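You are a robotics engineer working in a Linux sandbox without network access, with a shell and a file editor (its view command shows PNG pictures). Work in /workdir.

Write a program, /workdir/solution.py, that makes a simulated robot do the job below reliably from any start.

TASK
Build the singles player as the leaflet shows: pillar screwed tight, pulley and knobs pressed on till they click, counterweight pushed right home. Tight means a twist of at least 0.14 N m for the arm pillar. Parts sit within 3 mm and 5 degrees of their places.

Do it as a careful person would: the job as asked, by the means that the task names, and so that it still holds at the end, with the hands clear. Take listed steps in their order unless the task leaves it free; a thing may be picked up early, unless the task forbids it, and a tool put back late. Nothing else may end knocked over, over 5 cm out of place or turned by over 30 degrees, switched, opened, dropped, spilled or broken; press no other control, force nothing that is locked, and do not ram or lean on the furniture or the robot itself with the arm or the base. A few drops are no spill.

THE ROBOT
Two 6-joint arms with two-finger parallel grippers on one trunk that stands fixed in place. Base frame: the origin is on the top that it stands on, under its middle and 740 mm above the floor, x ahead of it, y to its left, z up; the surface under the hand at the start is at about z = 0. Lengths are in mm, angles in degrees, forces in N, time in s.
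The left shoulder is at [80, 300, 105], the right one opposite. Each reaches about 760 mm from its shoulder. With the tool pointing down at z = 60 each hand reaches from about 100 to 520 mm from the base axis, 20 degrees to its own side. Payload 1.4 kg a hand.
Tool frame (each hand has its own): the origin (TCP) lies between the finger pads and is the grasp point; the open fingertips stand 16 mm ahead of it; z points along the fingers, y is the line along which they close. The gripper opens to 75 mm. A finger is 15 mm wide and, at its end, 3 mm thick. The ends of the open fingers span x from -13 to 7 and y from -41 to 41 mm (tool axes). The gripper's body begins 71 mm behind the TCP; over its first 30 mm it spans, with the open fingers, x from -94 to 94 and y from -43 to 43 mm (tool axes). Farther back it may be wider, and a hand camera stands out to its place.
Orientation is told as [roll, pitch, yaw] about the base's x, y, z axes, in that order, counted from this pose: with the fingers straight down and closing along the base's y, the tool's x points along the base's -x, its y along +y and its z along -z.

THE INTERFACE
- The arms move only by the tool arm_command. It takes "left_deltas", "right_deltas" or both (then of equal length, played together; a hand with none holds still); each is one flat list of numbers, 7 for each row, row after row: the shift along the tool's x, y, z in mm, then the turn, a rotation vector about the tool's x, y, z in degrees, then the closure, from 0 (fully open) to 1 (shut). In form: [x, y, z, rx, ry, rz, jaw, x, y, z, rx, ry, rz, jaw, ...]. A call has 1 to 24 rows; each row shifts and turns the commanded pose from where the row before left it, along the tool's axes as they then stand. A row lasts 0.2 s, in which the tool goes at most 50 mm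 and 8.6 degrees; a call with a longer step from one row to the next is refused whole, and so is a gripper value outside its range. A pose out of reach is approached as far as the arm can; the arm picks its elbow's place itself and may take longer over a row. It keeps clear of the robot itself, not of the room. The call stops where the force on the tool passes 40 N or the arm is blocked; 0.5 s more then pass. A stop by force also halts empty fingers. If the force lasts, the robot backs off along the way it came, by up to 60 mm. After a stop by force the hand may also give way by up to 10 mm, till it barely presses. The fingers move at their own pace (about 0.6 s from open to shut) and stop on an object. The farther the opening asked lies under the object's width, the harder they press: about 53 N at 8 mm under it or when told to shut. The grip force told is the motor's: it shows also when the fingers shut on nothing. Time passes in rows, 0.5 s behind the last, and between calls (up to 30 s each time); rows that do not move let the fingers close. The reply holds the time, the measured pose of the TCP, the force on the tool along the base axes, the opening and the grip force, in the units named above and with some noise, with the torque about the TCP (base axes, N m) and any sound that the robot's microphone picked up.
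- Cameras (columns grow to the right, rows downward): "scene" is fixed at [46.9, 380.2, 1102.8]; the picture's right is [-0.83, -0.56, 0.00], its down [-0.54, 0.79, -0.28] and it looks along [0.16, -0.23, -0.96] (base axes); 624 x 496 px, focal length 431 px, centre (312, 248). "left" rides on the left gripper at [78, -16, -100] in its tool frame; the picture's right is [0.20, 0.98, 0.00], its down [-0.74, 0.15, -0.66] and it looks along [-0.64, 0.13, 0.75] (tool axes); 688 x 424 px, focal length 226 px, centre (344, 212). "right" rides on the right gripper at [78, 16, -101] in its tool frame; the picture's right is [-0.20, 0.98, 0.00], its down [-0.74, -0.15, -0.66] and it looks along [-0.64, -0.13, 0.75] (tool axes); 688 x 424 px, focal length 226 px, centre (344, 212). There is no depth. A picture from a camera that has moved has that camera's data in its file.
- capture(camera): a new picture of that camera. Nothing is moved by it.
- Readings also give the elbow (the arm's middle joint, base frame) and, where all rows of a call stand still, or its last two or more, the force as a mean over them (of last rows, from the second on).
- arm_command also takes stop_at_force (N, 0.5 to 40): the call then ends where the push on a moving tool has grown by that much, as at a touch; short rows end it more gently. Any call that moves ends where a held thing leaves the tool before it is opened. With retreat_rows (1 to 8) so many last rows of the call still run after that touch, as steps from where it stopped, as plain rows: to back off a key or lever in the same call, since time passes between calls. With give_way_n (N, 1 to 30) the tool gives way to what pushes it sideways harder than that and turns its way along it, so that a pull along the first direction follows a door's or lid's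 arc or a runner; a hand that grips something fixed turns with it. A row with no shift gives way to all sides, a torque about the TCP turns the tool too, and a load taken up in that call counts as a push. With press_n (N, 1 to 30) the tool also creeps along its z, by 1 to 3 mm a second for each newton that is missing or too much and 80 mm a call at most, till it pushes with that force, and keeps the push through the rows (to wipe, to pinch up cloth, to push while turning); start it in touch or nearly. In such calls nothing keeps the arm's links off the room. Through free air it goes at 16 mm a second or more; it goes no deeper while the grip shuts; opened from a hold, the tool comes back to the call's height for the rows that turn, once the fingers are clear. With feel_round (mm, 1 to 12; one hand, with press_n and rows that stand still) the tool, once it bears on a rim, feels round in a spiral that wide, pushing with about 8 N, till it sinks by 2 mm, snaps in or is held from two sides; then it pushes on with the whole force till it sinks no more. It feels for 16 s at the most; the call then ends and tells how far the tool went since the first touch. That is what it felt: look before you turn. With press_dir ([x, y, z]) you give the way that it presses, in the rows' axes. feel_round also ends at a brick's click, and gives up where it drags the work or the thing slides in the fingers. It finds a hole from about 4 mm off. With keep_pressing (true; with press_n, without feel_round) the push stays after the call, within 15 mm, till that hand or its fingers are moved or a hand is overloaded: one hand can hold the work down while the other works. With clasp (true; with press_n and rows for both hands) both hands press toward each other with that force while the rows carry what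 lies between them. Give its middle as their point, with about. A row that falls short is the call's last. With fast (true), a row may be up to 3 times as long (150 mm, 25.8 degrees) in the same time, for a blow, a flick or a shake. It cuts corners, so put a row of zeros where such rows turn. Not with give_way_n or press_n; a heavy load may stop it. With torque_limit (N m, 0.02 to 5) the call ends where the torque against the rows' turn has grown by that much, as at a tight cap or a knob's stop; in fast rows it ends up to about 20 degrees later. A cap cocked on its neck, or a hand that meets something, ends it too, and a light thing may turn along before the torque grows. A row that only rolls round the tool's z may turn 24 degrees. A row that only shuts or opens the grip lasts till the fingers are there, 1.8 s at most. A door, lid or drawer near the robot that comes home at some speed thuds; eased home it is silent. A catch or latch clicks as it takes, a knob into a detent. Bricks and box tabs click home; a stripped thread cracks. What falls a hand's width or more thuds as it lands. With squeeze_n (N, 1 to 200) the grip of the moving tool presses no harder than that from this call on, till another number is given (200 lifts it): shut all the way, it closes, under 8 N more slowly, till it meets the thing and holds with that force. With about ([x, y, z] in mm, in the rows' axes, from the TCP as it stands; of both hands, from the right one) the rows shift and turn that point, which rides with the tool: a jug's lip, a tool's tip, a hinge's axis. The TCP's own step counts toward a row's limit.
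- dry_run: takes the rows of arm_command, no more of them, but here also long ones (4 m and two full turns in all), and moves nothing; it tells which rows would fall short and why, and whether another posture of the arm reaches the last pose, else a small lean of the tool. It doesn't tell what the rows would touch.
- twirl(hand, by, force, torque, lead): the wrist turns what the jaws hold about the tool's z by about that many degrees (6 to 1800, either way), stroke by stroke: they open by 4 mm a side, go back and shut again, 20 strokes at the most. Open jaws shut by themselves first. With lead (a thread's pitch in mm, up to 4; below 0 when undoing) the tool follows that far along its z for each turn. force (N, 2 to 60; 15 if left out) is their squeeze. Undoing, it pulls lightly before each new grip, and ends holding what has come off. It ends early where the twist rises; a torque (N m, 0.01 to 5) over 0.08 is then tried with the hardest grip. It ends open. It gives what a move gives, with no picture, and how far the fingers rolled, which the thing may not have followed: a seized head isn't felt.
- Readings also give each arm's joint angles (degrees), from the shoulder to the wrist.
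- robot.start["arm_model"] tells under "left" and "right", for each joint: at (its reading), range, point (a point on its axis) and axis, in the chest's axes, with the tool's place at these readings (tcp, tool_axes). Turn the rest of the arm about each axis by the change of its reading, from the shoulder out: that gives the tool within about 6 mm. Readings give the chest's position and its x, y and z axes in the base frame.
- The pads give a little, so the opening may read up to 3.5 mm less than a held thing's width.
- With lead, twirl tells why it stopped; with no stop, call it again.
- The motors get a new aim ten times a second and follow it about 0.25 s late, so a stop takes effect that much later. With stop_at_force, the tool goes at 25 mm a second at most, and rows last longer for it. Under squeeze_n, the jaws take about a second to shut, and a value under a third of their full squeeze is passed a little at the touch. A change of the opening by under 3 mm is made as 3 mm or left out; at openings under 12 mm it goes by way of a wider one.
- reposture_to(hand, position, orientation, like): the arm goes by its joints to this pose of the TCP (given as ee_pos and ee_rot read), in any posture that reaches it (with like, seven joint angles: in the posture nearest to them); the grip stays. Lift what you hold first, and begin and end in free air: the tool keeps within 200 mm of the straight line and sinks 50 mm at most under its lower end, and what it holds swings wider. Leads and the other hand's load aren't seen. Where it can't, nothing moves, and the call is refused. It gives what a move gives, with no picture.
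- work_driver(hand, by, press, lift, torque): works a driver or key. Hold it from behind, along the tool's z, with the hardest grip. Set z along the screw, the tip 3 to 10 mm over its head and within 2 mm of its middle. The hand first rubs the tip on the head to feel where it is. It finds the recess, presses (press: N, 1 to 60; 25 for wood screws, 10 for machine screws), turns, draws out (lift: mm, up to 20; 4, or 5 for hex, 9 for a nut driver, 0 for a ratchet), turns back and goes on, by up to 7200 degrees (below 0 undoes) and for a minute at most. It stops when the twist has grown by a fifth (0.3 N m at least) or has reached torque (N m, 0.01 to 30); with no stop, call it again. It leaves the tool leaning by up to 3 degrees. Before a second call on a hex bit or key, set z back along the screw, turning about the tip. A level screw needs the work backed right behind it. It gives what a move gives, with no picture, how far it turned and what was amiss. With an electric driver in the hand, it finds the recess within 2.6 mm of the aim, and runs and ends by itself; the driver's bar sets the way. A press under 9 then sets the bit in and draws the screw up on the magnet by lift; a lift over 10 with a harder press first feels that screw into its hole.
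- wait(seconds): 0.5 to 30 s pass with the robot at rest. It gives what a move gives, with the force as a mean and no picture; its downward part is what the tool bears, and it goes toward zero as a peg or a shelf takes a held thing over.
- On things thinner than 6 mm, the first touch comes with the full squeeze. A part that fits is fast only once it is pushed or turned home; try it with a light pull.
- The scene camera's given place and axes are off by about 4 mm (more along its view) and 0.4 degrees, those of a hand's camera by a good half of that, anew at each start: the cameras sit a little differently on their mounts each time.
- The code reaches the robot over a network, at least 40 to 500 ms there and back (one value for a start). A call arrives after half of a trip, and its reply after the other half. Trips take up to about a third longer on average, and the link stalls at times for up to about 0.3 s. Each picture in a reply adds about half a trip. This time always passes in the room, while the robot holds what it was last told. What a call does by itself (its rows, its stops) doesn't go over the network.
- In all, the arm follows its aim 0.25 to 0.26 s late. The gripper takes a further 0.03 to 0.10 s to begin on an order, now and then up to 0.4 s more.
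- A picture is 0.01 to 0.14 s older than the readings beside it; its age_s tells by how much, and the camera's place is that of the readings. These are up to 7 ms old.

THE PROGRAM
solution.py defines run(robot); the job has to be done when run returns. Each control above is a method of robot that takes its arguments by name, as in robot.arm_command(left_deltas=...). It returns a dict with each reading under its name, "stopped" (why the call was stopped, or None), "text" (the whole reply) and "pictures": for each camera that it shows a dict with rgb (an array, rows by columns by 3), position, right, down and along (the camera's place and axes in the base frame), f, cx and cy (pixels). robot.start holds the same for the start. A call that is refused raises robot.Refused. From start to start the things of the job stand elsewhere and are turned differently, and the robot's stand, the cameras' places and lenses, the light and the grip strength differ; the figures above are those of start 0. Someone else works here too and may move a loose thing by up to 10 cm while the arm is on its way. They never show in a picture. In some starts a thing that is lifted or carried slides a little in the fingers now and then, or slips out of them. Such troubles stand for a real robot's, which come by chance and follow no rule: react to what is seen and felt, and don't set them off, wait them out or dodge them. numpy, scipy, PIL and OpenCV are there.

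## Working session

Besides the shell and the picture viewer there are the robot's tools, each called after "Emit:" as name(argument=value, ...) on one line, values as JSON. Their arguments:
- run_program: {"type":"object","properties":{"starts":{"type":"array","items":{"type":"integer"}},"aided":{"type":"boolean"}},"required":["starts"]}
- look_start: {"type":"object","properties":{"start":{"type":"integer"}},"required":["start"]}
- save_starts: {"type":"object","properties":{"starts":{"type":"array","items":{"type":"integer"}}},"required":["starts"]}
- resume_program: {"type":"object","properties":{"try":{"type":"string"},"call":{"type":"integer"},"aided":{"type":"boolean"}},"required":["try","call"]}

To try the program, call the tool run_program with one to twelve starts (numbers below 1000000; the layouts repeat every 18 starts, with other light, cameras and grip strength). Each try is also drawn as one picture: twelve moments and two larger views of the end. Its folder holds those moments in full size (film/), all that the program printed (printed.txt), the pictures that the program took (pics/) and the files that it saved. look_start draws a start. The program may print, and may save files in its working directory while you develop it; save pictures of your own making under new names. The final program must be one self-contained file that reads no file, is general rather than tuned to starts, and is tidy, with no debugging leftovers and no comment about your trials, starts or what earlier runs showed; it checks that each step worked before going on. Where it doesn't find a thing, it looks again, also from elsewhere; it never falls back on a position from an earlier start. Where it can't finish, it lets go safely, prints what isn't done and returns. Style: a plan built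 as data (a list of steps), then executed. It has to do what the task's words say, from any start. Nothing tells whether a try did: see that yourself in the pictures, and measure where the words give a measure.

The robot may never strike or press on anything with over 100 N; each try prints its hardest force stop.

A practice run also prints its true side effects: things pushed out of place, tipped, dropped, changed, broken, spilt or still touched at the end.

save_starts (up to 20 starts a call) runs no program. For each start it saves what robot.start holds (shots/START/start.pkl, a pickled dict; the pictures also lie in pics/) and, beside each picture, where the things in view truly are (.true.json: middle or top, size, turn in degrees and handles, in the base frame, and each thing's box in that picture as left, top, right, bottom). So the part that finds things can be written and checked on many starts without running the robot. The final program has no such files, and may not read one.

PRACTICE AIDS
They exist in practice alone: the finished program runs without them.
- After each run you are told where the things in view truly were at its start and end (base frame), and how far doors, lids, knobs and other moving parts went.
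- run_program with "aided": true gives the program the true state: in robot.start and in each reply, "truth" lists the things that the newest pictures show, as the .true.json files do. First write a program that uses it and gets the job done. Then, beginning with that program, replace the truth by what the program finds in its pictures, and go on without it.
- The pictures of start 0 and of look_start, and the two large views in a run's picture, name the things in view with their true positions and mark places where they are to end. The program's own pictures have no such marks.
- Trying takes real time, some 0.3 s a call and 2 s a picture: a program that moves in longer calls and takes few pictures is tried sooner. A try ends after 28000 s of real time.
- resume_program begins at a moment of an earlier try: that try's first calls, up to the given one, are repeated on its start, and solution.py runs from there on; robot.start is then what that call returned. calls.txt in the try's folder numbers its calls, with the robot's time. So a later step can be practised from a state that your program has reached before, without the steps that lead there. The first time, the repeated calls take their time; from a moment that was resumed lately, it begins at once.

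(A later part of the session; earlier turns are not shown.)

```bash
cd /workdir && cat src/e_cell.py
```

```text
# ---------------------------------------------------------------- the work cell: what stands where, and ways through it

FLAT = (12, 12, .01, .01, .01, 3)       # the spread for a thing that lies level at a known height
GROUND = ('table', 'blue')
Sighting = namedtuple('Sighting', 'view name pose weight support')


def joint_path(arm, stations, step, swing):
    """Joint angles from station to station, slowing down at each."""
    path = []
    for a, b in zip(stations, stations[1:]):
        points = np.array([arm.frames(a + (b - a) * t)[-1][:3, 3] for t in np.linspace(0, 1, 4)])
        n = int(max(norm(np.diff(points, axis=0)).sum() / step, norm(b - a) / swing)) + 2
        t = np.arange(1, n + 1) / n
        path += list(a + (b - a) * (t - .12 * np.sin(2 * np.pi * t))[:, None])
    return path


def raised(arm, q, lift):
    """A posture like q with the hand higher; it draws in and tips outward as the joints demand."""
    foot, _, _, wrist, _ = arm.frames(q)
    out, _, up = unmove(foot, wrist[:3, 3]) + (-20, 0, lift)
    angles = arm.elbow(min(out, np.sqrt(max(500 ** 2 - up ** 2, 0))), up)
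    return np.clip(np.r_[q[0], angles, q[1:4].sum() - angles.sum(), q[4:]], LOW + 2, HIGH - 2)


class Cell:
    def __init__(self, robot):
        self.robot = robot
        self.sounds = []        # the snaps and pops of the present step
        self.arms = [Arm(robot, name, self.sounds) for name in ('left', 'right')]
        self.mat = self.plinth = self.leaflet = None
        self.loose = {}         # where the parts lie that are not built in
        self.built = []         # the steps that are done
        self.views = []         # the pictures that serve the calibration
        self.random = np.random.default_rng(0)

    def other(self, arm):
        return self.arms[arm is self.arms[0]]

    def assembly(self):
        return [solid for step in self.built for solid in placed(step.part.solids, self.plinth @ step.seat)]

    def fixtures(self):
        return [*placed(PLINTH, self.plinth), *self.assembly(), *placed(CRADLE, self.mat),
                *placed(LEAFLET, self.leaflet), *MAST, *FOOT_PLATES]

    def things(self, but=None):
        """The solids of all that stands on the mat and the table."""
        return self.fixtures() + [solid for part, X in self.loose.items() if part is not but
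                                  for solid in placed(part.solids, X)]

    def on_mat(self, points):
        """How far inside the mat's edge these points lie."""
        beyond = abs(unmove(self.mat, points)[..., :2]) - MAT[0].posts[0]
        return MAT[0].rounded - norm(np.maximum(beyond, 0)) - np.minimum(beyond.max(-1), 0)

    def ground(self, points):
        """The height of what a thing would rest on, at or under these points."""
        spots = np.asarray(points) * (1, 1, 0)
        return np.select([PLINTH[0].moved(self.plinth).gap(spots + 30 * UP) < 0,
                          CRADLE[0].moved(self.mat).gap(spots + 10 * UP) < 0, self.on_mat(spots) > 0],
                         [PLINTH_TOP, CRADLE_BED, MAT_TOP])

    def laid(self, part, attitude, spot):
        """The part's pose if it rests in that attitude with its middle over the spot."""
        X = shift(*spot[:2] - part.middle(attitude)[:2]) @ attitude
        return shift(z=float(self.ground(part.middle(X))) - part.lowest(X)) @ X

    def propped(self, part, X):
        """The pose in which the part, tipping downhill from X, leans on whatever stands higher under it."""
        for _ in range(2):
            dots = dots_of(placed(part.solids, X))
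            middle, floor = dots.mean(0), self.ground(dots)
            if np.ptp(floor) == 0:
                break
            plane = np.c_[np.ones(len(dots)), (dots - middle)[:, :2]]
            lift, *slope = linprog([1, *-5 * unit(floor @ plane[:, 1:])], -plane, dots[:, 2] - floor,
                                   bounds=[(None, None), (-.7, .7), (-.7, .7)]).x
            tip = twist([0, 0, lift, *np.degrees(np.arctan([slope[1], -slope[0], 0]))])
            X = shift(*middle) @ tip @ shift(*-middle) @ X
        return X

    def lies_low(self, part, X):
        """Whether the part lies level on the table or the mat, not on the plinth or on other things."""
        return abs(X[2, :3]).max() > .999 and part.lowest(X) < CRADLE_BED + 2

    def off_edge(self, part, X, margin):
        """Whether the part keeps that far from the mat's edge."""
        inside = self.on_mat(dots_of(placed(part.solids, X)))
        return inside.min() > margin or inside.max() < -margin

    def obstacles(self, arm, but=None, parked=False):
        other = [solid.grown(15) for solid in sum(self.other(arm).body(PARKED if parked else None), [])]
        return Obstacles([TABLE, *placed(MAT, self.mat), *self.things(but), *other])

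    def room(self, arm, q, obstacles, enough, load=(), width=None):
        """The least gap between the arm, with what it holds, and all else."""
        hand, links = arm.body(q, width)
        load, own = placed(load, arm.tool(q)), Obstacles(links[:2])
        least = obstacles.room(hand + load + links[1:], enough)
        return least if least < 0 else min(own.room(load, least), own.room(hand, least - LEEWAY, -LEEWAY) + LEEWAY)

    def route(self, arm, goal, load=(), margin=14.):
        """Stations in joint space that lead to the goal clear of everything."""
        obstacles, ends = self.obstacles(arm), (arm.q, goal)
        spots = [arm.tool(q)[:3, 3] for q in ends]
        snug = [self.room(arm, q, obstacles, margin, load) - 1.5 for q in ends]

        def free(stations, margin):
            path = joint_path(arm, stations, 9, 2.5)
            for i in np.argsort(np.arange(len(path)) % 5, kind='stable'):
                at = arm.tool(path[i])[:3, 3]
                need = min(margin, *(gap + max(0, norm(at - spot) - 35) / 4 for gap, spot in zip(snug, spots)))
                if self.room(arm, path[i], obstacles, need, load) < need:
                    return False
            return arm.allows(path, len(path) - 2)

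        def arches():
            for lift in (0, 20, 45, 80, 130, 190):
                top = max(spot[2] for spot in spots) + lift
                for lifts in ((lift, lift), [top - spot[2] for spot in spots]):
                    yield [arm.q, *(raised(arm, q, up) for q, up in zip(ends, lifts) if up > 1), goal]

        def detours():
            for _ in range(60):
                first, last = (raised(arm, q, self.random.uniform(20, 200)) for q in ends)
                between = self.random.normal(np.r_[(first[0] + last[0]) / 2, PARKED[1:]], (15, 15, 20, 15, 20, 50))
                yield [arm.q, first, np.clip(between, LOW + 3, HIGH - 3), last, goal]

        for ways, share in ((arches, 1), (arches, .6), (detours, .6), (arches, .3), (detours, .3)):
            for stations in ways():
                if free(stations, margin * share):
                    return stations
        raise Trouble(f'the {arm.name} arm finds no free way')

    def travel(self, arm, goal, load=(), margin=14.):
        if not arm.drive(joint_path(arm, self.route(arm, goal, load, margin), 36, 7)):
            raise Trouble(f'the {arm.name} arm was stopped on its way')

    def park(self, arm):
        if abs(arm.q - PARKED).max() > 3:
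            self.travel(arm, PARKED)

    def look(self, arm):
        return arm.look(sum(self.other(arm).body(), []))

    def overview(self):
        view = Camera(self.robot, 'scene').capture()
        view.screens = [solid for arm in self.arms for solid in sum(arm.body(), [])]
        return view

    # Finding the big things

    def find_flat(self, views, solids, against, z, spread, turns):
        """Where a big thing of one colour lies, from the patch of that colour."""
        proofs = [(view.eye, *view.evidence(solids[0].colour, against, 7)) for view in views]
        spots = np.vstack([eye + (far - eye)[votes > 0] * ((z - eye[2]) / (far[votes > 0, 2:] - eye[2]))
                           for eye, far, votes in proofs])
        if len(spots) < 20:
            raise Trouble(f'nothing {solids[0].colour} is in sight')

        def score(v):
            solid = solids[0].moved(shift(v[0], v[1], z) @ rz(v[2]))
            return sum(votes[solid.hides(eye, far)].sum() for eye, far, votes in proofs)

        x, y, yaw = max((best_of(score, (*np.median(spots, axis=0)[:2], yaw), spread) for yaw in turns), key=score)
        return shift(x, y, z) @ rz(yaw)

    def find_leaflet(self, views):
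        proofs = [(view.eye, *view.evidence('white', GROUND + ('black',), 9)) for view in views]

        def pose(v):
            return levelled(self.mat, 0) @ shift(183 + np.clip(v[0], -25, 25), v[1]) @ rz(np.clip(v[2], -5, 5))

        def score(v):
            solid = LEAFLET[0].moved(pose(v))
            return sum(votes[solid.hides(eye, far)].sum() for eye, far, votes in proofs)

        self.leaflet = pose(best_of(score, (0, 0, 0), (5, 70, 1))) @ shift(-6)     # rather too near than too far

    def get_bearings(self):
        """Lifts the arms, looks about, and finds the mat, the plinth and the leaflet roughly."""
        for arm in self.arms:
            arm.drive(joint_path(arm, [arm.q, raised(arm, arm.q, 90), np.r_[arm.q[0], PARKED[1:]]], 36, 7))
        for azimuth in (35, -5, PARKED[0]):
            for arm in self.arms:
                arm.drive(joint_path(arm, [arm.q, np.r_[azimuth, PARKED[1:]]], 36, 7))
                self.views.append(self.look(arm))
        views = [*self.views, self.overview()]
        self.mat = self.find_flat(views, MAT, ['table'], MAT_TOP, (25, 70, 4), (0,))
        self.plinth = self.find_flat(views, PLINTH, GROUND, PLINTH_TOP, (30, 30, 20), (0, 60, 120))
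        self.find_leaflet(views)

    # Calibration

    def lookouts(self, arm):
        """Many postures that keep the hand high, each with its camera's pose."""
        found = []
        for q in self.random.uniform((-110, -45, 50, 25, 50, -112), (110, 45, 130, 85, 130, 112), (9000, 6)):
            tool = arm.tool(q)
            camera = tool @ arm.mount
            if 140 < tool[2, 3] < 300 and tool[2, 2] < -.65 and camera[2, 2] < -.45 and camera[2, 3] > 200:
                found.append((q, camera))
        return found

    @staticmethod
    def in_frame(camera, points):
        """Which points a hand's camera at that pose has in its picture, past the gripper."""
        p = unmove(camera, points)
        across, down = abs(p[..., 0]) / np.maximum(p[..., 2], 1), p[..., 1] / np.maximum(p[..., 2], 1)
        return (across < 1.4) & (abs(down) < .86) & ((down < -.15) | (across > .9))

    def calibration_postures(self, arm, count):
        """Postures as unlike as can be that all show the plinth from nearby."""
        corners = move(self.plinth, [(x, y, 0) for x in (-125, 0, 125) for y in (-100, 0, 100)])
        rated = sorted(self.lookouts(arm), key=lambda pair: norm(pair[1][:3, 3] - self.plinth[:3, 3])
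                       - 45 * self.in_frame(pair[1], corners).sum())
        obstacles = self.obstacles(arm, parked=True)
        pool = np.array(list(itertools.islice(
            (q for q, _ in rated if self.room(arm, q, obstacles, 45) >= 45 and not arm.cramped(q)), 150)))
        chosen = [pool[0]]
        while len(chosen) < count:
            apart = [norm((pool - q) / (1.5, 1, 1, 1, 1, 3)) for q in chosen]
            chosen.append(pool[np.argmax(np.min(apart, axis=0))])
        return sorted(chosen, key=lambda q: q[5])

    def sighting(self, view, name, rough):
        """The plinth's or the mat's pose in a picture's own frame, with the weight that it deserves."""
        solids, X = {'plinth': (PLINTH, self.plinth), 'mat': (MAT, self.mat)}[name]
        screens = placed(PLINTH[:1] * (name == 'mat'), self.plinth) + placed(LEAFLET, self.leaflet) + MAST
        if rough:
            far, votes = view.evidence('brown', GROUND, 9)

            def tried(v, X=X):
                return view.T @ twist(np.r_[0, 0, 0, v[:3]]) @ inv(view.T) @ shift(*v[3:5]) @ X @ rz(v[5])

            usual = np.array([3, 3, 3, 12, 12, 4])
            X = tried(best_of(lambda v: votes[solids[0].moved(tried(v)).hides(view.eye, far)].sum()
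                              - np.square(v / usual).sum(), 0 * usual, usual))
        spread = (12, 12, 12, 2, 2, 2) if rough else (5, 5, 5, 1, 1, 1)
        seen = fit([view], solids, X, spread, view.T, screens=screens)
        scatter = np.linalg.inv(seen.info + 1e-5 * np.eye(6)) + np.diag(np.repeat((.5, .15), 3) ** 2)
        return Sighting(view, name, inv(view.T) @ seen.pose, np.linalg.cholesky(np.linalg.inv(scatter)).T,
                        seen.support * (seen.count > 60))

    def adjust(self, sightings):
        """Finds the arms' errors and the plinth's and mat's places that explain the sightings best."""
        sightings = [seen for seen in sightings if seen.support > .45]
        if len({seen.view.arm for seen in sightings}) < 2:
            raise Trouble('the plinth was not seen well enough')

        def unpack(x):
            return ({arm: x[14 * i:14 * i + 14] for i, arm in enumerate(self.arms)},
                    {'plinth': shift(*x[28:30], PLINTH_TOP) @ rz(x[30]), 'mat': shift(*x[31:33], MAT_TOP) @ rz(x[33])})

        def misses(x):
            errors, marks = unpack(x)
            out = [weight @ untwist(inv(view.arm.tool(view.q, errors[view.arm]) @ view.arm.mount)
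                                    @ marks[name] @ inv(pose)) for view, name, pose, weight, _ in sightings]
            out = [miss / np.sqrt(1 + norm(miss) / 6) for miss in out]
            for arm in self.arms:
                drift = arm.tool(arm.home, errors[arm]) - arm.frames(arm.home)[-1]
                out += [(errors[arm] - USUAL_ERRORS) / ERROR_SPREAD, drift[:3, 3] / 4]
            return np.concatenate(out)

        start = np.concatenate([*(arm.errors for arm in self.arms),
                                *((X[0, 3], X[1, 3], heading(X[:, 0])) for X in (self.plinth, self.mat))])
        errors, marks = unpack(least_squares(misses, start, x_scale='jac', ftol=1e-4).x)
        self.plinth, self.mat = marks['plinth'], marks['mat']
        for arm in self.arms:
            arm.errors = errors[arm]
        for view in self.views:
            view.arm.aim_view(view)

    def calibrate(self):
        for arm in self.arms:
            for q in self.calibration_postures(arm, 6):
                self.travel(arm, q, margin=40)
                self.views.append(self.look(arm))
            self.travel(arm, PARKED, margin=40)
        self.work_out_errors()

    def work_out_errors(self):
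        for arm in self.arms:
            arm.find_mount([view for view in self.views if view.arm is arm])
        for view in self.views:
            view.arm.aim_view(view)
        either_way = []
        for self.plinth in (self.plinth, self.plinth @ rz(180)):
            either_way.append((self.plinth, [self.sighting(view, 'plinth', True) for view in self.views]))
        self.plinth, sightings = max(either_way, key=lambda way: sum(seen.support for seen in way[1]))
        self.adjust(sightings)
        self.mat = self.find_flat(self.views[::2], MAT, ['table'], MAT_TOP, (25, 70, 4), (0,))
        self.mat = fit(self.views[::2], MAT, self.mat, FLAT, screens=self.things()).pose
        self.find_leaflet(self.views)
        for _ in range(2):
            self.adjust([self.sighting(view, name, False) for view in self.views for name in ('plinth', 'mat')])
```

```bash
cd /workdir && cat src/f_find.py src/g_plan.py
```

```text
# ---------------------------------------------------------------- finding the loose parts

SEARCH_ORDER = [PLATTER, TONE_ARM, HUB, ADAPTER, IDLER, BEARING, VOLUME_KNOB, SPEED_KNOB, PULLEY, REST, WEIGHT, PILLAR]
Pattern = namedtuple('Pattern', 'ways steps levels colours weights')
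Find = namedtuple('Find', 'merit pose support')
MERIT = attrgetter('merit')
PLAUSIBLE, SURE = .56, .77      # merits of a find


def samples(solids, heights):
    """Points at these heights in the solids, which count for their colours, and round them, which count against."""
    dots = dots_of(solids)
    spans = (np.arange(low - 8, high + 8, 2.) for low, high in zip(dots.min(0)[:2], dots.max(0)))
    grid = np.array(list(itertools.product(*spans, heights)))
    gaps = np.array([solid.gap(grid) for solid in solids])
    colours = np.array([NAMES.index(solid.colour) for solid in solids])[gaps.argmin(0)]
    zones, present, rows = ((gaps.min(0) < -1, 1), (abs(gaps.min(0) - 5.5) < 2, -.7)), np.unique(colours), []
    for colour, (where, weight) in itertools.product(present, zones):
        points = np.random.default_rng(0).permutation(grid[where & (colours == colour)])[:80]
        rows += [(*point, colour, weight / len(points) / len(present)) for point in points]
    rows = np.array(rows)
    return rows[:, :3], rows[:, 3].astype(int), rows[:, 4]


class Chart:
    """The colours that the pictures agree on, on a grid at two heights over the ground."""
    PITCH, LEVELS = 2.5, (4., 12.)

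    def __init__(self, cell, views, spots):
        self.corner = spots.min(0)[:2] - 110
        counts = ((np.ptp(spots, axis=0)[:2] + 220) / self.PITCH).astype(int)
        flat = self.corner + self.PITCH * np.moveaxis(np.indices(counts), 0, -1)
        floor = np.dstack([flat, cell.ground(np.dstack([flat, 0 * flat[..., 0]]))])
        self.points = np.array([floor + level * UP for level in self.LEVELS])
        points, screens = self.points.reshape(-1, 3), cell.fixtures()
        votes = np.zeros((len(points), len(NAMES)), np.float32)
        on_table = (abs(points[:, 1] - cell.mat[1, 3]) < TABLE_END) & (points[:, 0] > -55)
        for view in views:
            near = np.flatnonzero(on_table & (norm(points - view.eye) < 600))
            near = near[view.sees(points[near], screens)]
            u, v = view.pixels(points[near]).round().astype(int).T
            votes[near, view.names[v, u]] += np.square(300 / norm(points[near] - view.eye))
        self.shares = (votes @ LIKENESS / (votes.sum(1, keepdims=True) + .1)).reshape(*self.points.shape[:3], -1)

    def blank(self, solids):
        """Wipes out what these solids account for."""
        for solid in solids:
            near = norm(self.points - solid.centre) < solid.radius + 4
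            near[near] = solid.gap(self.points[near]) < 4
            self.shares[near] = 0

    def pattern(self, part, attitude):
        """The part's samples as steps on the grid, for each of its turns."""
        X = shift(*-part.middle(attitude)[:2], -part.lowest(attitude)) @ attitude
        points, colours, weights = samples(placed(part.solids, X), self.LEVELS)
        turns = [rz(yaw) for yaw in part.yaws(attitude, 5 if part.folds else 15)]
        steps = np.array([np.round(move(T, points)[:, :2] / self.PITCH) for T in turns]).astype(int)
        return Pattern([T @ attitude for T in turns], steps, np.searchsorted(self.LEVELS, points[:, 2]), colours, weights)

    def rough_match(self, pattern):
        """How well the pattern matches at each cell, on average over its turns."""
        reach, match = abs(pattern.steps).max(), 0
        for level, colour in set(zip(pattern.levels, pattern.colours)):
            own = (pattern.levels == level) & (pattern.colours == colour)
            kernel = np.zeros((2 * reach + 1,) * 2, np.float32)
            np.add.at(kernel, tuple(np.moveaxis(pattern.steps[:, own] + reach, -1, 0)), pattern.weights[own])
            match += cv2.filter2D(self.shares[level, ..., colour], -1, kernel, borderType=cv2.BORDER_CONSTANT)
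        return match / len(pattern.ways)

    def best_turns(self, pattern, cells):
        """The turns of the pattern that match best at any of these cells, as (score, attitude, spot)."""
        at = np.clip(cells[:, None] + pattern.steps[:, None], 0, np.array(self.shares.shape[1:3]) - 1)
        scores = self.shares[pattern.levels, at[..., 0], at[..., 1], pattern.colours] @ pattern.weights
        best = scores.max(1)
        tops = [k for k in np.argsort(-best) if best[k] >= max(best[k - 1], best[(k + 1) % len(best)])][:3]
        return [(best[k], pattern.ways[k], self.corner + self.PITCH * cells[scores[k].argmax()]) for k in tops]

    def guesses(self, part):
        """The likeliest places of the part, each as a list of the attitudes and spots to try there."""
        patterns = [self.pattern(part, attitude) for attitude in part.attitudes()]
        match = np.max([self.rough_match(pattern) for pattern in patterns], axis=0)
        peaks = np.argwhere((match == cv2.dilate(match, np.ones((11, 11)))) & (match > max(.02, .3 * match.max())))
        around, places = np.array(list(itertools.product(range(-3, 4), repeat=2))), []
        for peak in sorted(peaks, key=lambda peak: -match[tuple(peak)])[:30]:
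            options = [option for pattern in patterns for option in self.best_turns(pattern, peak + around)]
            top = max(score for score, _, _ in options)
            places.append((top, [(way, spot) for score, way, spot in options if score > .7 * top]))
        return [options for top, options in sorted(places, key=lambda place: -place[0]) if top > .1]


class Finder(Cell):
    def open_spots(self):
        """A grid over the table, where a part might lie."""
        spots = np.array(list(itertools.product(range(-50, 560, 30), range(-570, 571, 30), [0.])))
        spots += np.c_[0 * spots[:, 0], self.mat[1, 3] + 0 * spots[:, 0], 0 * spots[:, 0]]
        spots[:, 2] = self.ground(spots) + 10
        return spots[np.min([solid.gap(spots) for solid in self.fixtures()], axis=0) > 6]

    def clearness(self, arm, q, spots):
        """How well the arm's camera shows each spot from that posture, from 0 to 1."""
        camera = arm.tool(q) @ arm.mount
        rays = unmove(camera, spots)
        steep = (camera[2, 3] - spots[:, 2]) / norm(rays)
        worth = self.in_frame(camera, spots) * np.minimum(330 / norm(rays) * np.minimum(steep + .3, 1), 1) ** 3
        seen = np.flatnonzero(worth > .1)
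        for solid in [*placed(PLINTH[:1], self.plinth), *MAST, *arm.body(q)[1][:2], self.other(arm).body(PARKED)[1][0]]:
            worth[seen] *= ~solid.hides(camera[:3, 3], spots[seen], 8)
        return worth

    def survey(self, spots, known=()):
        """Takes pictures till each spot has been seen well from two places, counting the known ones."""
        lack = 1.3 - sum(self.clearness(view.arm, view.q, spots) for view in known) * np.ones(len(spots))
        offers = [(arm, q, self.clearness(arm, q, spots)) for arm in self.arms for q, _ in self.lookouts(arm)]
        obstacles, chosen = {arm: self.obstacles(arm, parked=True) for arm in self.arms}, []
        while len(chosen) < 14:
            gains = [np.minimum(worth, np.maximum(lack, 0)) @ np.maximum(lack, 0) for _, _, worth in offers]
            if max(gains) < min(1.5, len(spots) / 20):
                break
            arm, q, worth = offers.pop(np.argmax(gains))
            if self.room(arm, q, obstacles[arm], 45) >= 45 and not arm.cramped(q):
                chosen.append((arm, q))
                lack -= worth
        views = []
        for arm in self.arms:
            for q in sorted((q for own, q in chosen if own is arm), key=lambda q: q[0]):
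                self.park(self.other(arm))
                self.travel(arm, q, margin=40)
                views.append(self.look(arm))
        return views

    def refind_plinth(self):
        """Finds the plinth after it has been moved."""
        was = self.plinth
        views = self.survey(move(was, [(x, y, 12) for x in range(-210, 211, 60) for y in range(-180, 181, 60)]))
        rough = self.find_flat(views, PLINTH, GROUND, PLINTH_TOP, (30, 30, 20), heading(was[:, 0]) + np.r_[-60, 0, 60])
        model = PLINTH + placed(self.assembly(), inv(was))
        self.plinth = max((fit(views, model, rough @ rz(yaw), FLAT) for yaw in (0, 180)), key=SUPPORT).pose

    def rated(self, views, part, seen, screens):
        """A fit's merit, by the part's edges and by its colours."""
        contrasts = [view.contrast(placed(part.solids, seen.pose), screens) for view in views]
        contrasts = [value for value in contrasts if value is not None]
        return .65 * seen.support + .35 * np.mean(contrasts) if contrasts and seen.count >= 40 else 0.

    def unlikeliness(self, part, X):
        """What speaks against a pose: that the part is in something, reaches into the mat or overhangs it too far."""
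        dots, middle = dots_of(placed(part.solids, X)), part.middle(X)
        if min(solid.gap(middle) for solid in self.things(part)) < -3:
            return 1.
        low = dots[dots[:, 2] < MAT_TOP - 2]
        amiss = self.on_mat(low).max() if len(low) else -self.on_mat(middle)
        return .04 * np.clip(amiss - 1, 0, 5) + .03 * (X[2, 2] < .5)

    def settled(self, views, part, attitude, spot, rounds):
        """The part's best fit near the spot: lying flat, on either side of an edge, or leaning off it."""
        X, screens = self.laid(part, attitude, spot), self.things(part)

        def tried(start, spread, handicap=0.):
            seen = fit(views, part.solids, start, spread, None, rounds, screens, .02)
            Y = shift(z=part.lowest(start) - part.lowest(seen.pose)) @ seen.pose
            return Find(self.rated(views, part, seen, screens) - self.unlikeliness(part, Y) - handicap, Y, seen.support)

        floors = np.unique(self.ground(circle(7, 0, 6) + part.middle(X)))
        flat = max((tried(shift(z=floor - part.lowest(X)) @ X, (6, 6, .5, .05, .05, 10)) for floor in floors), key=MERIT)
        leaning = [self.propped(part, Y) for Y in (X, flat.pose)]
        return max([flat, *(tried(Y, (6, 6, 2.5, 6, 6, 10), .03) for Y in leaning if norm(Y[2, :3] - X[2, :3]) > .02)],
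                   key=MERIT)

    def perched(self, views, part, X, spread):
        """The part's best fit near X if it rests on other things, at whatever height and slant."""
        things = self.things(part)
        seen = fit(views, part.solids, X, spread, screens=things, swell=.005)
        gap = Obstacles([TABLE, *placed(MAT, self.mat), *things]).room(placed(part.solids, seen.pose), 9, -9)
        return Find((self.rated(views, part, seen, things) - .04) * (abs(gap) < 7), seen.pose, seen.support)

    @staticmethod
    def by_colour(views, part, X):
        """The pose near X, free in all directions, that matches the part's colours best."""
        solids, middle = placed(part.solids, X), part.middle(X)
        points, colours, weights = samples(solids, np.arange(part.lowest(X) + 2, dots_of(solids)[:, 2].max(), 3))

        def pose(v):
            return shift(*middle) @ twist(v) @ shift(*-middle)

        def score(v):
            pixels = [np.clip(view.pixels(move(pose(v), points)), 0, view.size - 1).round().astype(int) for view in views]
            return sum(LIKENESS[view.names[at[:, 1], at[:, 0]], colours] @ weights for view, at in zip(views, pixels))

        return pose(best_of(score, (0, 0, 15, 0, 0, 0), (25, 25, 15, 12, 12, 30), 14, 300)) @ X

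    def nearest_views(self, views, point):
        showing = [view for view in views if view.sees(point[None], self.things())[0]]
        return sorted(showing, key=lambda view: norm(view.eye - point))[:4]

    def find(self, part, views, chart, hint=None):
        """The best of the fits at the places that the chart suggests; the weight is first looked for in its cradle."""
        best, places = Find(0., None, 0.), chart.guesses(part)
        cradle = [(levelled(self.mat, 0) @ ry(90), move(self.mat, CRADLE[0].centre))]
        for place in [cradle] * (part is WEIGHT) + places:
            nearest = self.nearest_views(views, part.middle(self.laid(part, *place[0])))
            best = max(best, *(self.settled(nearest, part, *guess, COARSE[2:6]) for guess in place), key=MERIT)
            if best.merit > (PLAUSIBLE if place is cradle else SURE):
                return best
        starts = [place[0] for place in places[:4]] + [(way, hint) for way in part.attitudes()[:2] if hint is not None]
        for X in (self.laid(part, *start) for start in starts if best.merit < PLAUSIBLE + .1):
            nearest = self.nearest_views(views, part.middle(X) + 40 * UP)
            best = max(best, self.perched(nearest, part, self.by_colour(nearest, part, X), (6, 6, 6, 6, 6, 8)), key=MERIT)
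        return best

    def seek(self, parts, around=None, known=()):
        """Looks for these parts, the large ones first: round the given point, and then all over the table."""
        for reach in [160] * (around is not None) + [None]:
            spots = self.open_spots()
            spots = spots[norm(spots - around * (1, 1, 0)) < reach] if reach else spots
            views, known = [*known, *self.survey(spots, known)], ()
            chart = Chart(self, views, spots)
            chart.blank([solid for part, X in self.loose.items() for solid in placed(part.solids, X)])
            for part in sorted(parts, key=SEARCH_ORDER.index):
                merit, X, _ = self.find(part, views, chart, around)
                if merit > PLAUSIBLE:
                    self.loose[part] = X
                    chart.blank(placed(part.solids, X))
            parts = [part for part in parts if part not in self.loose]
            if not parts:
                break

    def study(self, views, part):
        """Corrects a loose part's pose by close pictures; the worse it fits, the more widely it is tried."""
        X = self.loose[part]
        attitude, spot = untilted(X), part.middle(X)
        best = self.settled(views, part, attitude, spot, COARSE)
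        if not self.lies_low(part, X):
            best = max(best, self.perched(views, part, X, (5, 5, 2.5, 3, 3, 5)), key=MERIT)
        if best.merit < SURE:
            best = max(best, *(self.settled(views, part, attitude, spot + way, FINE[1:]) for way in circle(3.5, 0, 6)),
                       key=MERIT)
        for ways, wanted in (([attitude], 1 if part is REST else SURE - .04), (part.attitudes(), SURE - .08)):
            if best.merit < wanted:
                rival = max((self.settled(views, part, rz(yaw) @ way, spot, COARSE)
                             for way in ways for yaw in part.yaws(way, 30)), key=MERIT)
                best = rival if rival.merit > best.merit + .02 else best
        screens = self.things(part)
        seen = fit(views[-1:], part.solids, best.pose, (2, 2, .2, .1, .1, 2), None, FINE[1:], screens, .02)
        merit = self.rated(views[-1:], part, seen, screens) - .02
        if merit < PLAUSIBLE and (seen.support < .6 or merit < .4):        # shiny metal shows little colour
            raise Astray(f'the {part.name} is not where it was')
        self.loose[part] = seen.pose


# ---------------------------------------------------------------- planning grips and the way of a part to its seat

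SLACK = 11.         # how much wider than a part the fingers stand as they come and go
SNUG = .55          # the share of that, and of the other clearances, that has to do in a tight spot
HOVER = 42.         # how far above its grip the hand stops to look at a part
STANDOFF = 11.5     # how far short of the first touch it stops to look at a seat
AFAR = (0, 90, 75, 90, 0)       # a posture, but for its azimuth, with the hand well away from the robot
STEEPEST = np.cos(np.radians(54))
ACROSS = ry(-90)                # turns the tool to point at a part's axis from its x side
COST = attrgetter('cost')
Approach = namedtuple('Approach', 'way reach force')    # from where and how far the hand comes, and how hard it pushes
FROM_ABOVE = Approach(UP, HOVER, 0)


def bite(part, lean):
    """The tool's pose on a part, leaning so from its axis: as deep as what lies under the part allows."""
    low, high = part.band
    for height, depth in itertools.product((.5, .6, .7, .8), np.arange(5, 14.1, .5)):
        G = shift(z=low + (high - low) * (height if abs(lean) < 90 else 1 - height)) @ ry(lean + 180) @ shift(z=-depth)
        tips = move(G, FINGER)
        if ((abs(lean) > 60 or tips[:, 2].min() > low + 1.7) and (abs(lean) < 120 or tips[:, 2].max() < high - 1.7)
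                and (not 35 < abs(lean) < 145 or (-np.sign(lean) * tips[:, 0]).max() < part.width(0) / 2 - part.spare)):
            return G
    return None


def squared(part, X):
    """The pose of a round part, turned about its axis so that its y is level."""
    return X if part.folds or abs(X[2, 2]) > .9999 else X @ rz(heading(X[2, :2]))


@dataclass(eq=False)
class Hold:
    """One way for an arm to have a part at some pose."""
    arm: Arm
    pose: np.ndarray    # the part's
    grip: np.ndarray    # the tool's, in the part's frame
    width: float
    approach: Approach = FROM_ABOVE
    ease: float = 1.    # the share of the usual clearances that it has
    cost: float = 0.

    @property
    def tool(self):
        return self.pose @ self.grip

    def before(self, share=1.):
        """The tool's pose on its approach, at that share of the way back."""
        return shift(*self.approach.way * self.approach.reach * share) @ self.tool

    @property
    def opening(self):
        return min(OPEN, self.width + SLACK * self.ease)


class Planner:
    """Finds the next carry for a step: to the seat if that can be done, else to where the part can be taken anew."""

    def __init__(self, cell, step, shunned=()):
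        self.cell, self.step, self.part, self.shunned = cell, step, step.part, shunned
        self.obstacles = {arm: cell.obstacles(arm, self.part, parked=True) for arm in cell.arms}
        bites = ((lean, bite(self.part, lean)) for lean in np.arange(-172.5, 180.1, 7.5))
        self.bites = {lean: G for lean, G in bites if G is not None}
        self.fits, self.known, self.questions = cache(self.fits), {}, 0

    def fits(self, hold):
        """Whether the hand is clear there and on its approach."""
        arm, own, others = hold.arm, Obstacles(placed(self.part.solids, hold.pose)), self.obstacles[hold.arm]
        postures = []
        for share in (0, 1, .5):
            q = arm.solve(hold.before(share), 1.5 if share else 2.5)
            if q is None or q[2] < STRETCHED * hold.ease:
                return False
            hand, links = arm.body(q, hold.opening)
            for obstacles, movers, gap in ((others, hand[:2], 1), (own, hand, 2), (others, hand[2:], 5),
                                           (others, links[1:], 8), (Obstacles(links[:2]), hand, 2 - LEEWAY)):
                gap = min(gap, gap * hold.ease)
                if obstacles.room(movers, gap, gap) < gap:
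                    return False
            postures.append(q)
        there, above, between = postures
        last = [above, between, there, there + arm.strain_for(-hold.approach.way * hold.approach.force, there)]
        if (last[-1] < LOW).any() or (last[-1] > HIGH).any():
            return False
        inward = shift(*unit(arm.foot - hold.tool[:2, 3]) * LEEWAY * hold.ease)
        last += [np.clip(arm.solve(inward @ arm.tool(q), -np.inf), LOW + 1, HIGH - 1) for q in (there, above)]
        if not any(arm.cramped(q) for q in last):
            return True
        stations = [arm.q, np.r_[arm.q[0], AFAR], np.r_[above[0], AFAR], raised(arm, above, 60)]
        self.questions += 1
        return self.questions < 250 and arm.allows(
            [*(q for a, b in zip(stations, stations[1:]) for q in np.linspace(a, b, 5)[1:]), *last], len(last))

    def awkwardness(self, hold):
        """What speaks against a hold: joints near their limits, a lean, an earlier failure there."""
        arm, T, slack = hold.arm, hold.tool, np.inf
        for pose in (T, hold.before()):
            q = arm.solve(pose) if norm(pose[:2, 3] - arm.foot) < 680 else None
            if q is None:
                return np.inf
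            slack = np.minimum(slack, np.minimum(q - LOW, HIGH - q))
        failures = sum(norm(untwist(inv(bad) @ shift(z=bad[2, 3] - T[2, 3]) @ T)) < 25 for bad in self.shunned)
        return (1, 1, 3, 1, 1, 1) @ np.exp(-slack / 7) + 2 * abs(T[2, 1]) + 2 * (T[2, 0] + .15) ** 2 + 3 * failures

    def grips(self, leans, ease):
        """The ways to take the part, each as its kind, the tool's pose, the width and a cost."""
        part, length = self.part, self.part.band[1]
        for side in part.sides or range(0, 360, 15):
            for lean in leans or self.bites:
                grip = rz(side) @ self.bites[lean] @ shift(z=4 * (ease - 1))
                yield (lean, side * bool(part.folds)), grip, part.width(side), 0
            for flip in (90, -90) * (len(part.solids) == 1 and not leans):
                yield ('by its ends', flip), rz(side) @ shift(11.5, 0, length / 2) @ ACROSS @ rz(flip), length, 3

    def holds(self, poses, approach=FROM_ABOVE, leans=None, ease=1.):
        """The holds within reach for any of the poses (each comes with a cost): kind by kind, the cheapest first."""
        kinds = {}
        for (X, extra), (kind, grip, width, cost) in itertools.product(poses, self.grips(leans, ease)):
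            T = X @ grip
            for arm in self.cell.arms * bool(T[2, 2] < -STEEPEST and abs(T[2, 1]) < .6):
                hold = Hold(arm, X, grip, width, approach, ease)
                hold.cost = extra + cost + self.awkwardness(hold)
                if np.isfinite(hold.cost):
                    kinds.setdefault((arm.name, kind), []).append(hold)
        return {kind: sorted(holds, key=COST) for kind, holds in kinds.items()}

    def match(self, *choices):
        """The cheapest holds of one kind that fit, one from each choice; those that don't fit are struck off."""
        while True:
            rows = [[choice.get(kind) for choice in choices] for kind in choices[0]]
            row = min(filter(all, rows), key=lambda row: sum(holds[0].cost for holds in row), default=[])
            misfits = next((holds for holds in row if not self.fits(holds[0])), None)
            if misfits is None:
                return [holds[0] for holds in row]
            del misfits[0]

    def seatings(self):
        step, seat = self.step, self.cell.plinth @ self.step.seat
        poses = [(seat @ rz(360 * k / self.part.folds), 0) for k in range(self.part.folds)] or [(seat, 0)]
        for force, ease in itertools.product((step.force + 5, 0), (1, SNUG)):
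            holds = self.holds(poses, Approach(seat[:3, 2], step.travel + STANDOFF, force), ease=ease)
            if self.match(holds):
                return holds
        raise Trouble(f'no hand can get at the seat of the {self.part.name}')

    def strokes(self):
        """The holds, 10 degrees apart, of the longest clockwise stroke round the part in its seat."""
        seat, width, best = self.cell.plinth @ self.step.seat, self.part.width(0), (-1e9, [])
        for arm, lean in itertools.product(self.cell.arms, np.arange(-45, 46, 7.5)):
            holds = [Hold(arm, seat, rz(-side) @ self.bites[lean], width, Approach(UP, 24, 3)) for side in range(0, 360, 10)]
            fitting = [arm.solve(hold.tool, 5) is not None and self.fits(hold) for hold in holds]
            for first in np.flatnonzero(fitting):
                n = next(n for n in range(12) if n == 11 or not fitting[(first + n) % 36])
                stroke = (holds * 2)[first:first + n]
                swing = abs(np.diff([arm.solve(hold.tool) for hold in stroke], axis=0)).sum(0)
                best = max(best, (n - abs(lean) / 10 - swing[:5].sum() / 100, stroke), key=lambda pair: pair[0])
        if len(best[1]) < 3:
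            raise Trouble(f'no hand has room to turn the {self.part.name}')
        return best[1]

    def pinch(self, short):
        """A hold over the tube, one finger behind the weight, which is so far short, and one before the pivot."""
        X, holds = self.cell.plinth @ self.step.seat @ shift(z=short), []
        between = shift(21.3, 0, (WEIGHT_LENGTH - PIVOT_TO_WEIGHT - short) / 2) @ ACROSS
        for arm, side, flip in itertools.product(self.cell.arms, range(0, 360, 10), (90, -90)):
            hold = Hold(arm, X, rz(side) @ between @ rz(flip) @ shift(-1.7), OPEN, Approach(UP, 30, 0))
            if hold.tool[2, 2] < -.78:
                holds.append(replace(hold, cost=self.awkwardness(hold) + 8 * (1 + hold.tool[2, 2])))
        for ease, hold in itertools.product((1, SNUG), sorted(holds, key=COST)):
            if np.isfinite(hold.cost) and self.fits(replace(hold, ease=ease)):
                return hold
        raise Trouble(f'no hand has room to push the {self.part.name} home')

    def takings(self, X, ease=1.):
        key = X.tobytes(), ease
            self.known[key] = self.holds([(squared(self.part, X), 0)], ease=ease)

    def tippings(self, X):
        """The holds at which a round part is let go a little short of standing upright at X."""
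        key = X.tobytes()
            poses = [(X @ rz(yaw) @ ry(tilt), tilt / 8) for yaw in range(0, 360, 45) for tilt in (8, 16)]
            poses = [(shift(z=self.part.lowest(X) - self.part.lowest(Y)) @ Y, cost) for Y, cost in poses]
            self.known[key] = self.holds(poses if X[2, 2] > .99 and not self.part.folds else [],
                                         leans=[lean for lean in self.bites if 40 < abs(lean) < 70])

    def rests(self, start, attitude, any_turn=False):
        """Free places to put the part down in that attitude, the handiest first."""
        cell, part = self.cell, self.part
        feet = np.array([arm.foot for arm in cell.arms])
        near = [feet[np.argmin(norm(feet - X[:2, 3]))] for X in (start, cell.plinth @ self.step.seat)]
        spots = np.array(list(itertools.product(range(100, 460, 30), range(-600, 601, 30))), float)
        spots = spots[abs(spots[:, 1] - cell.mat[1, 3]) < TABLE_END - 60]
        awkward = sum(np.square((norm(spots - foot) - 320) / 60) for foot in near) + norm(spots - start[:2, 3]) / 200
        things, used = Obstacles(cell.things(part)), []
        yaws = range(0, 360, 45) if any_turn or attitude[2, 2] < .5 or part.folds else (0,)
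        for spot in spots[np.argsort(awkward)]:
            if len(used) < 10 and all(norm(spot - other) > 50 for other in used):
                poses = [cell.laid(part, rz(yaw) @ attitude, spot) for yaw in yaws]
                poses = [X for X in poses if cell.off_edge(part, X, 10) and things.room(placed(part.solids, X), 28) >= 28]
                used += [spot] * bool(poses)
                yield from poses

    def carry(self, takings, Y):
        return self.match(takings, self.takings(Y)) or self.match(takings, self.tippings(Y))

    def stopover(self, X, takings, seatings):
        """A carry to a place from which one more takes the part to its seat, or else two more."""
        attitudes = [ACROSS] if self.step.how == 'squeeze' else [EYE]
        if X[2, 2] < .7 and self.step.how != 'squeeze':
            attitudes.append(untilted(squared(self.part, X)) if X[2, 2] > -.7 else ACROSS)
        places, good = [Y for attitude in attitudes for Y in self.rests(X, attitude)], []
        for Y in places:
            if self.match(self.takings(Y), seatings):
                good.append(Y)
                if self.carry(takings, Y):
                    return self.carry(takings, Y)
        for Y in places:
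            if self.match(takings, self.takings(Y)) and any(self.carry(self.takings(Y), Z) for Z in good):
                return self.carry(takings, Y)
        return []

    def next_carry(self, X):
        """The holds at which to take the part and to let it go, and whether that is in its seat."""
        seatings = self.seatings()
        for ease in (1, SNUG):
            takings = self.takings(X, ease)
            direct = self.match(takings, seatings)
            carry = direct or self.match(takings) and self.stopover(X, takings, seatings)
            if carry:
                return *carry, bool(direct)
        raise Astray(f'no hand can take the {self.part.name} to its seat')

    def way_out(self, taken):
        """Where to put the part in hand down: where it was taken, if it lay well there."""
        if self.cell.lies_low(self.part, taken.pose):
            return taken
        for Y in self.rests(taken.pose, untilted(taken.pose), any_turn=True):
            if self.fits(replace(taken, pose=Y, approach=FROM_ABOVE)):
                return replace(taken, pose=Y)
        raise Trouble(f'there is no room to put the {self.part.name} down')
```

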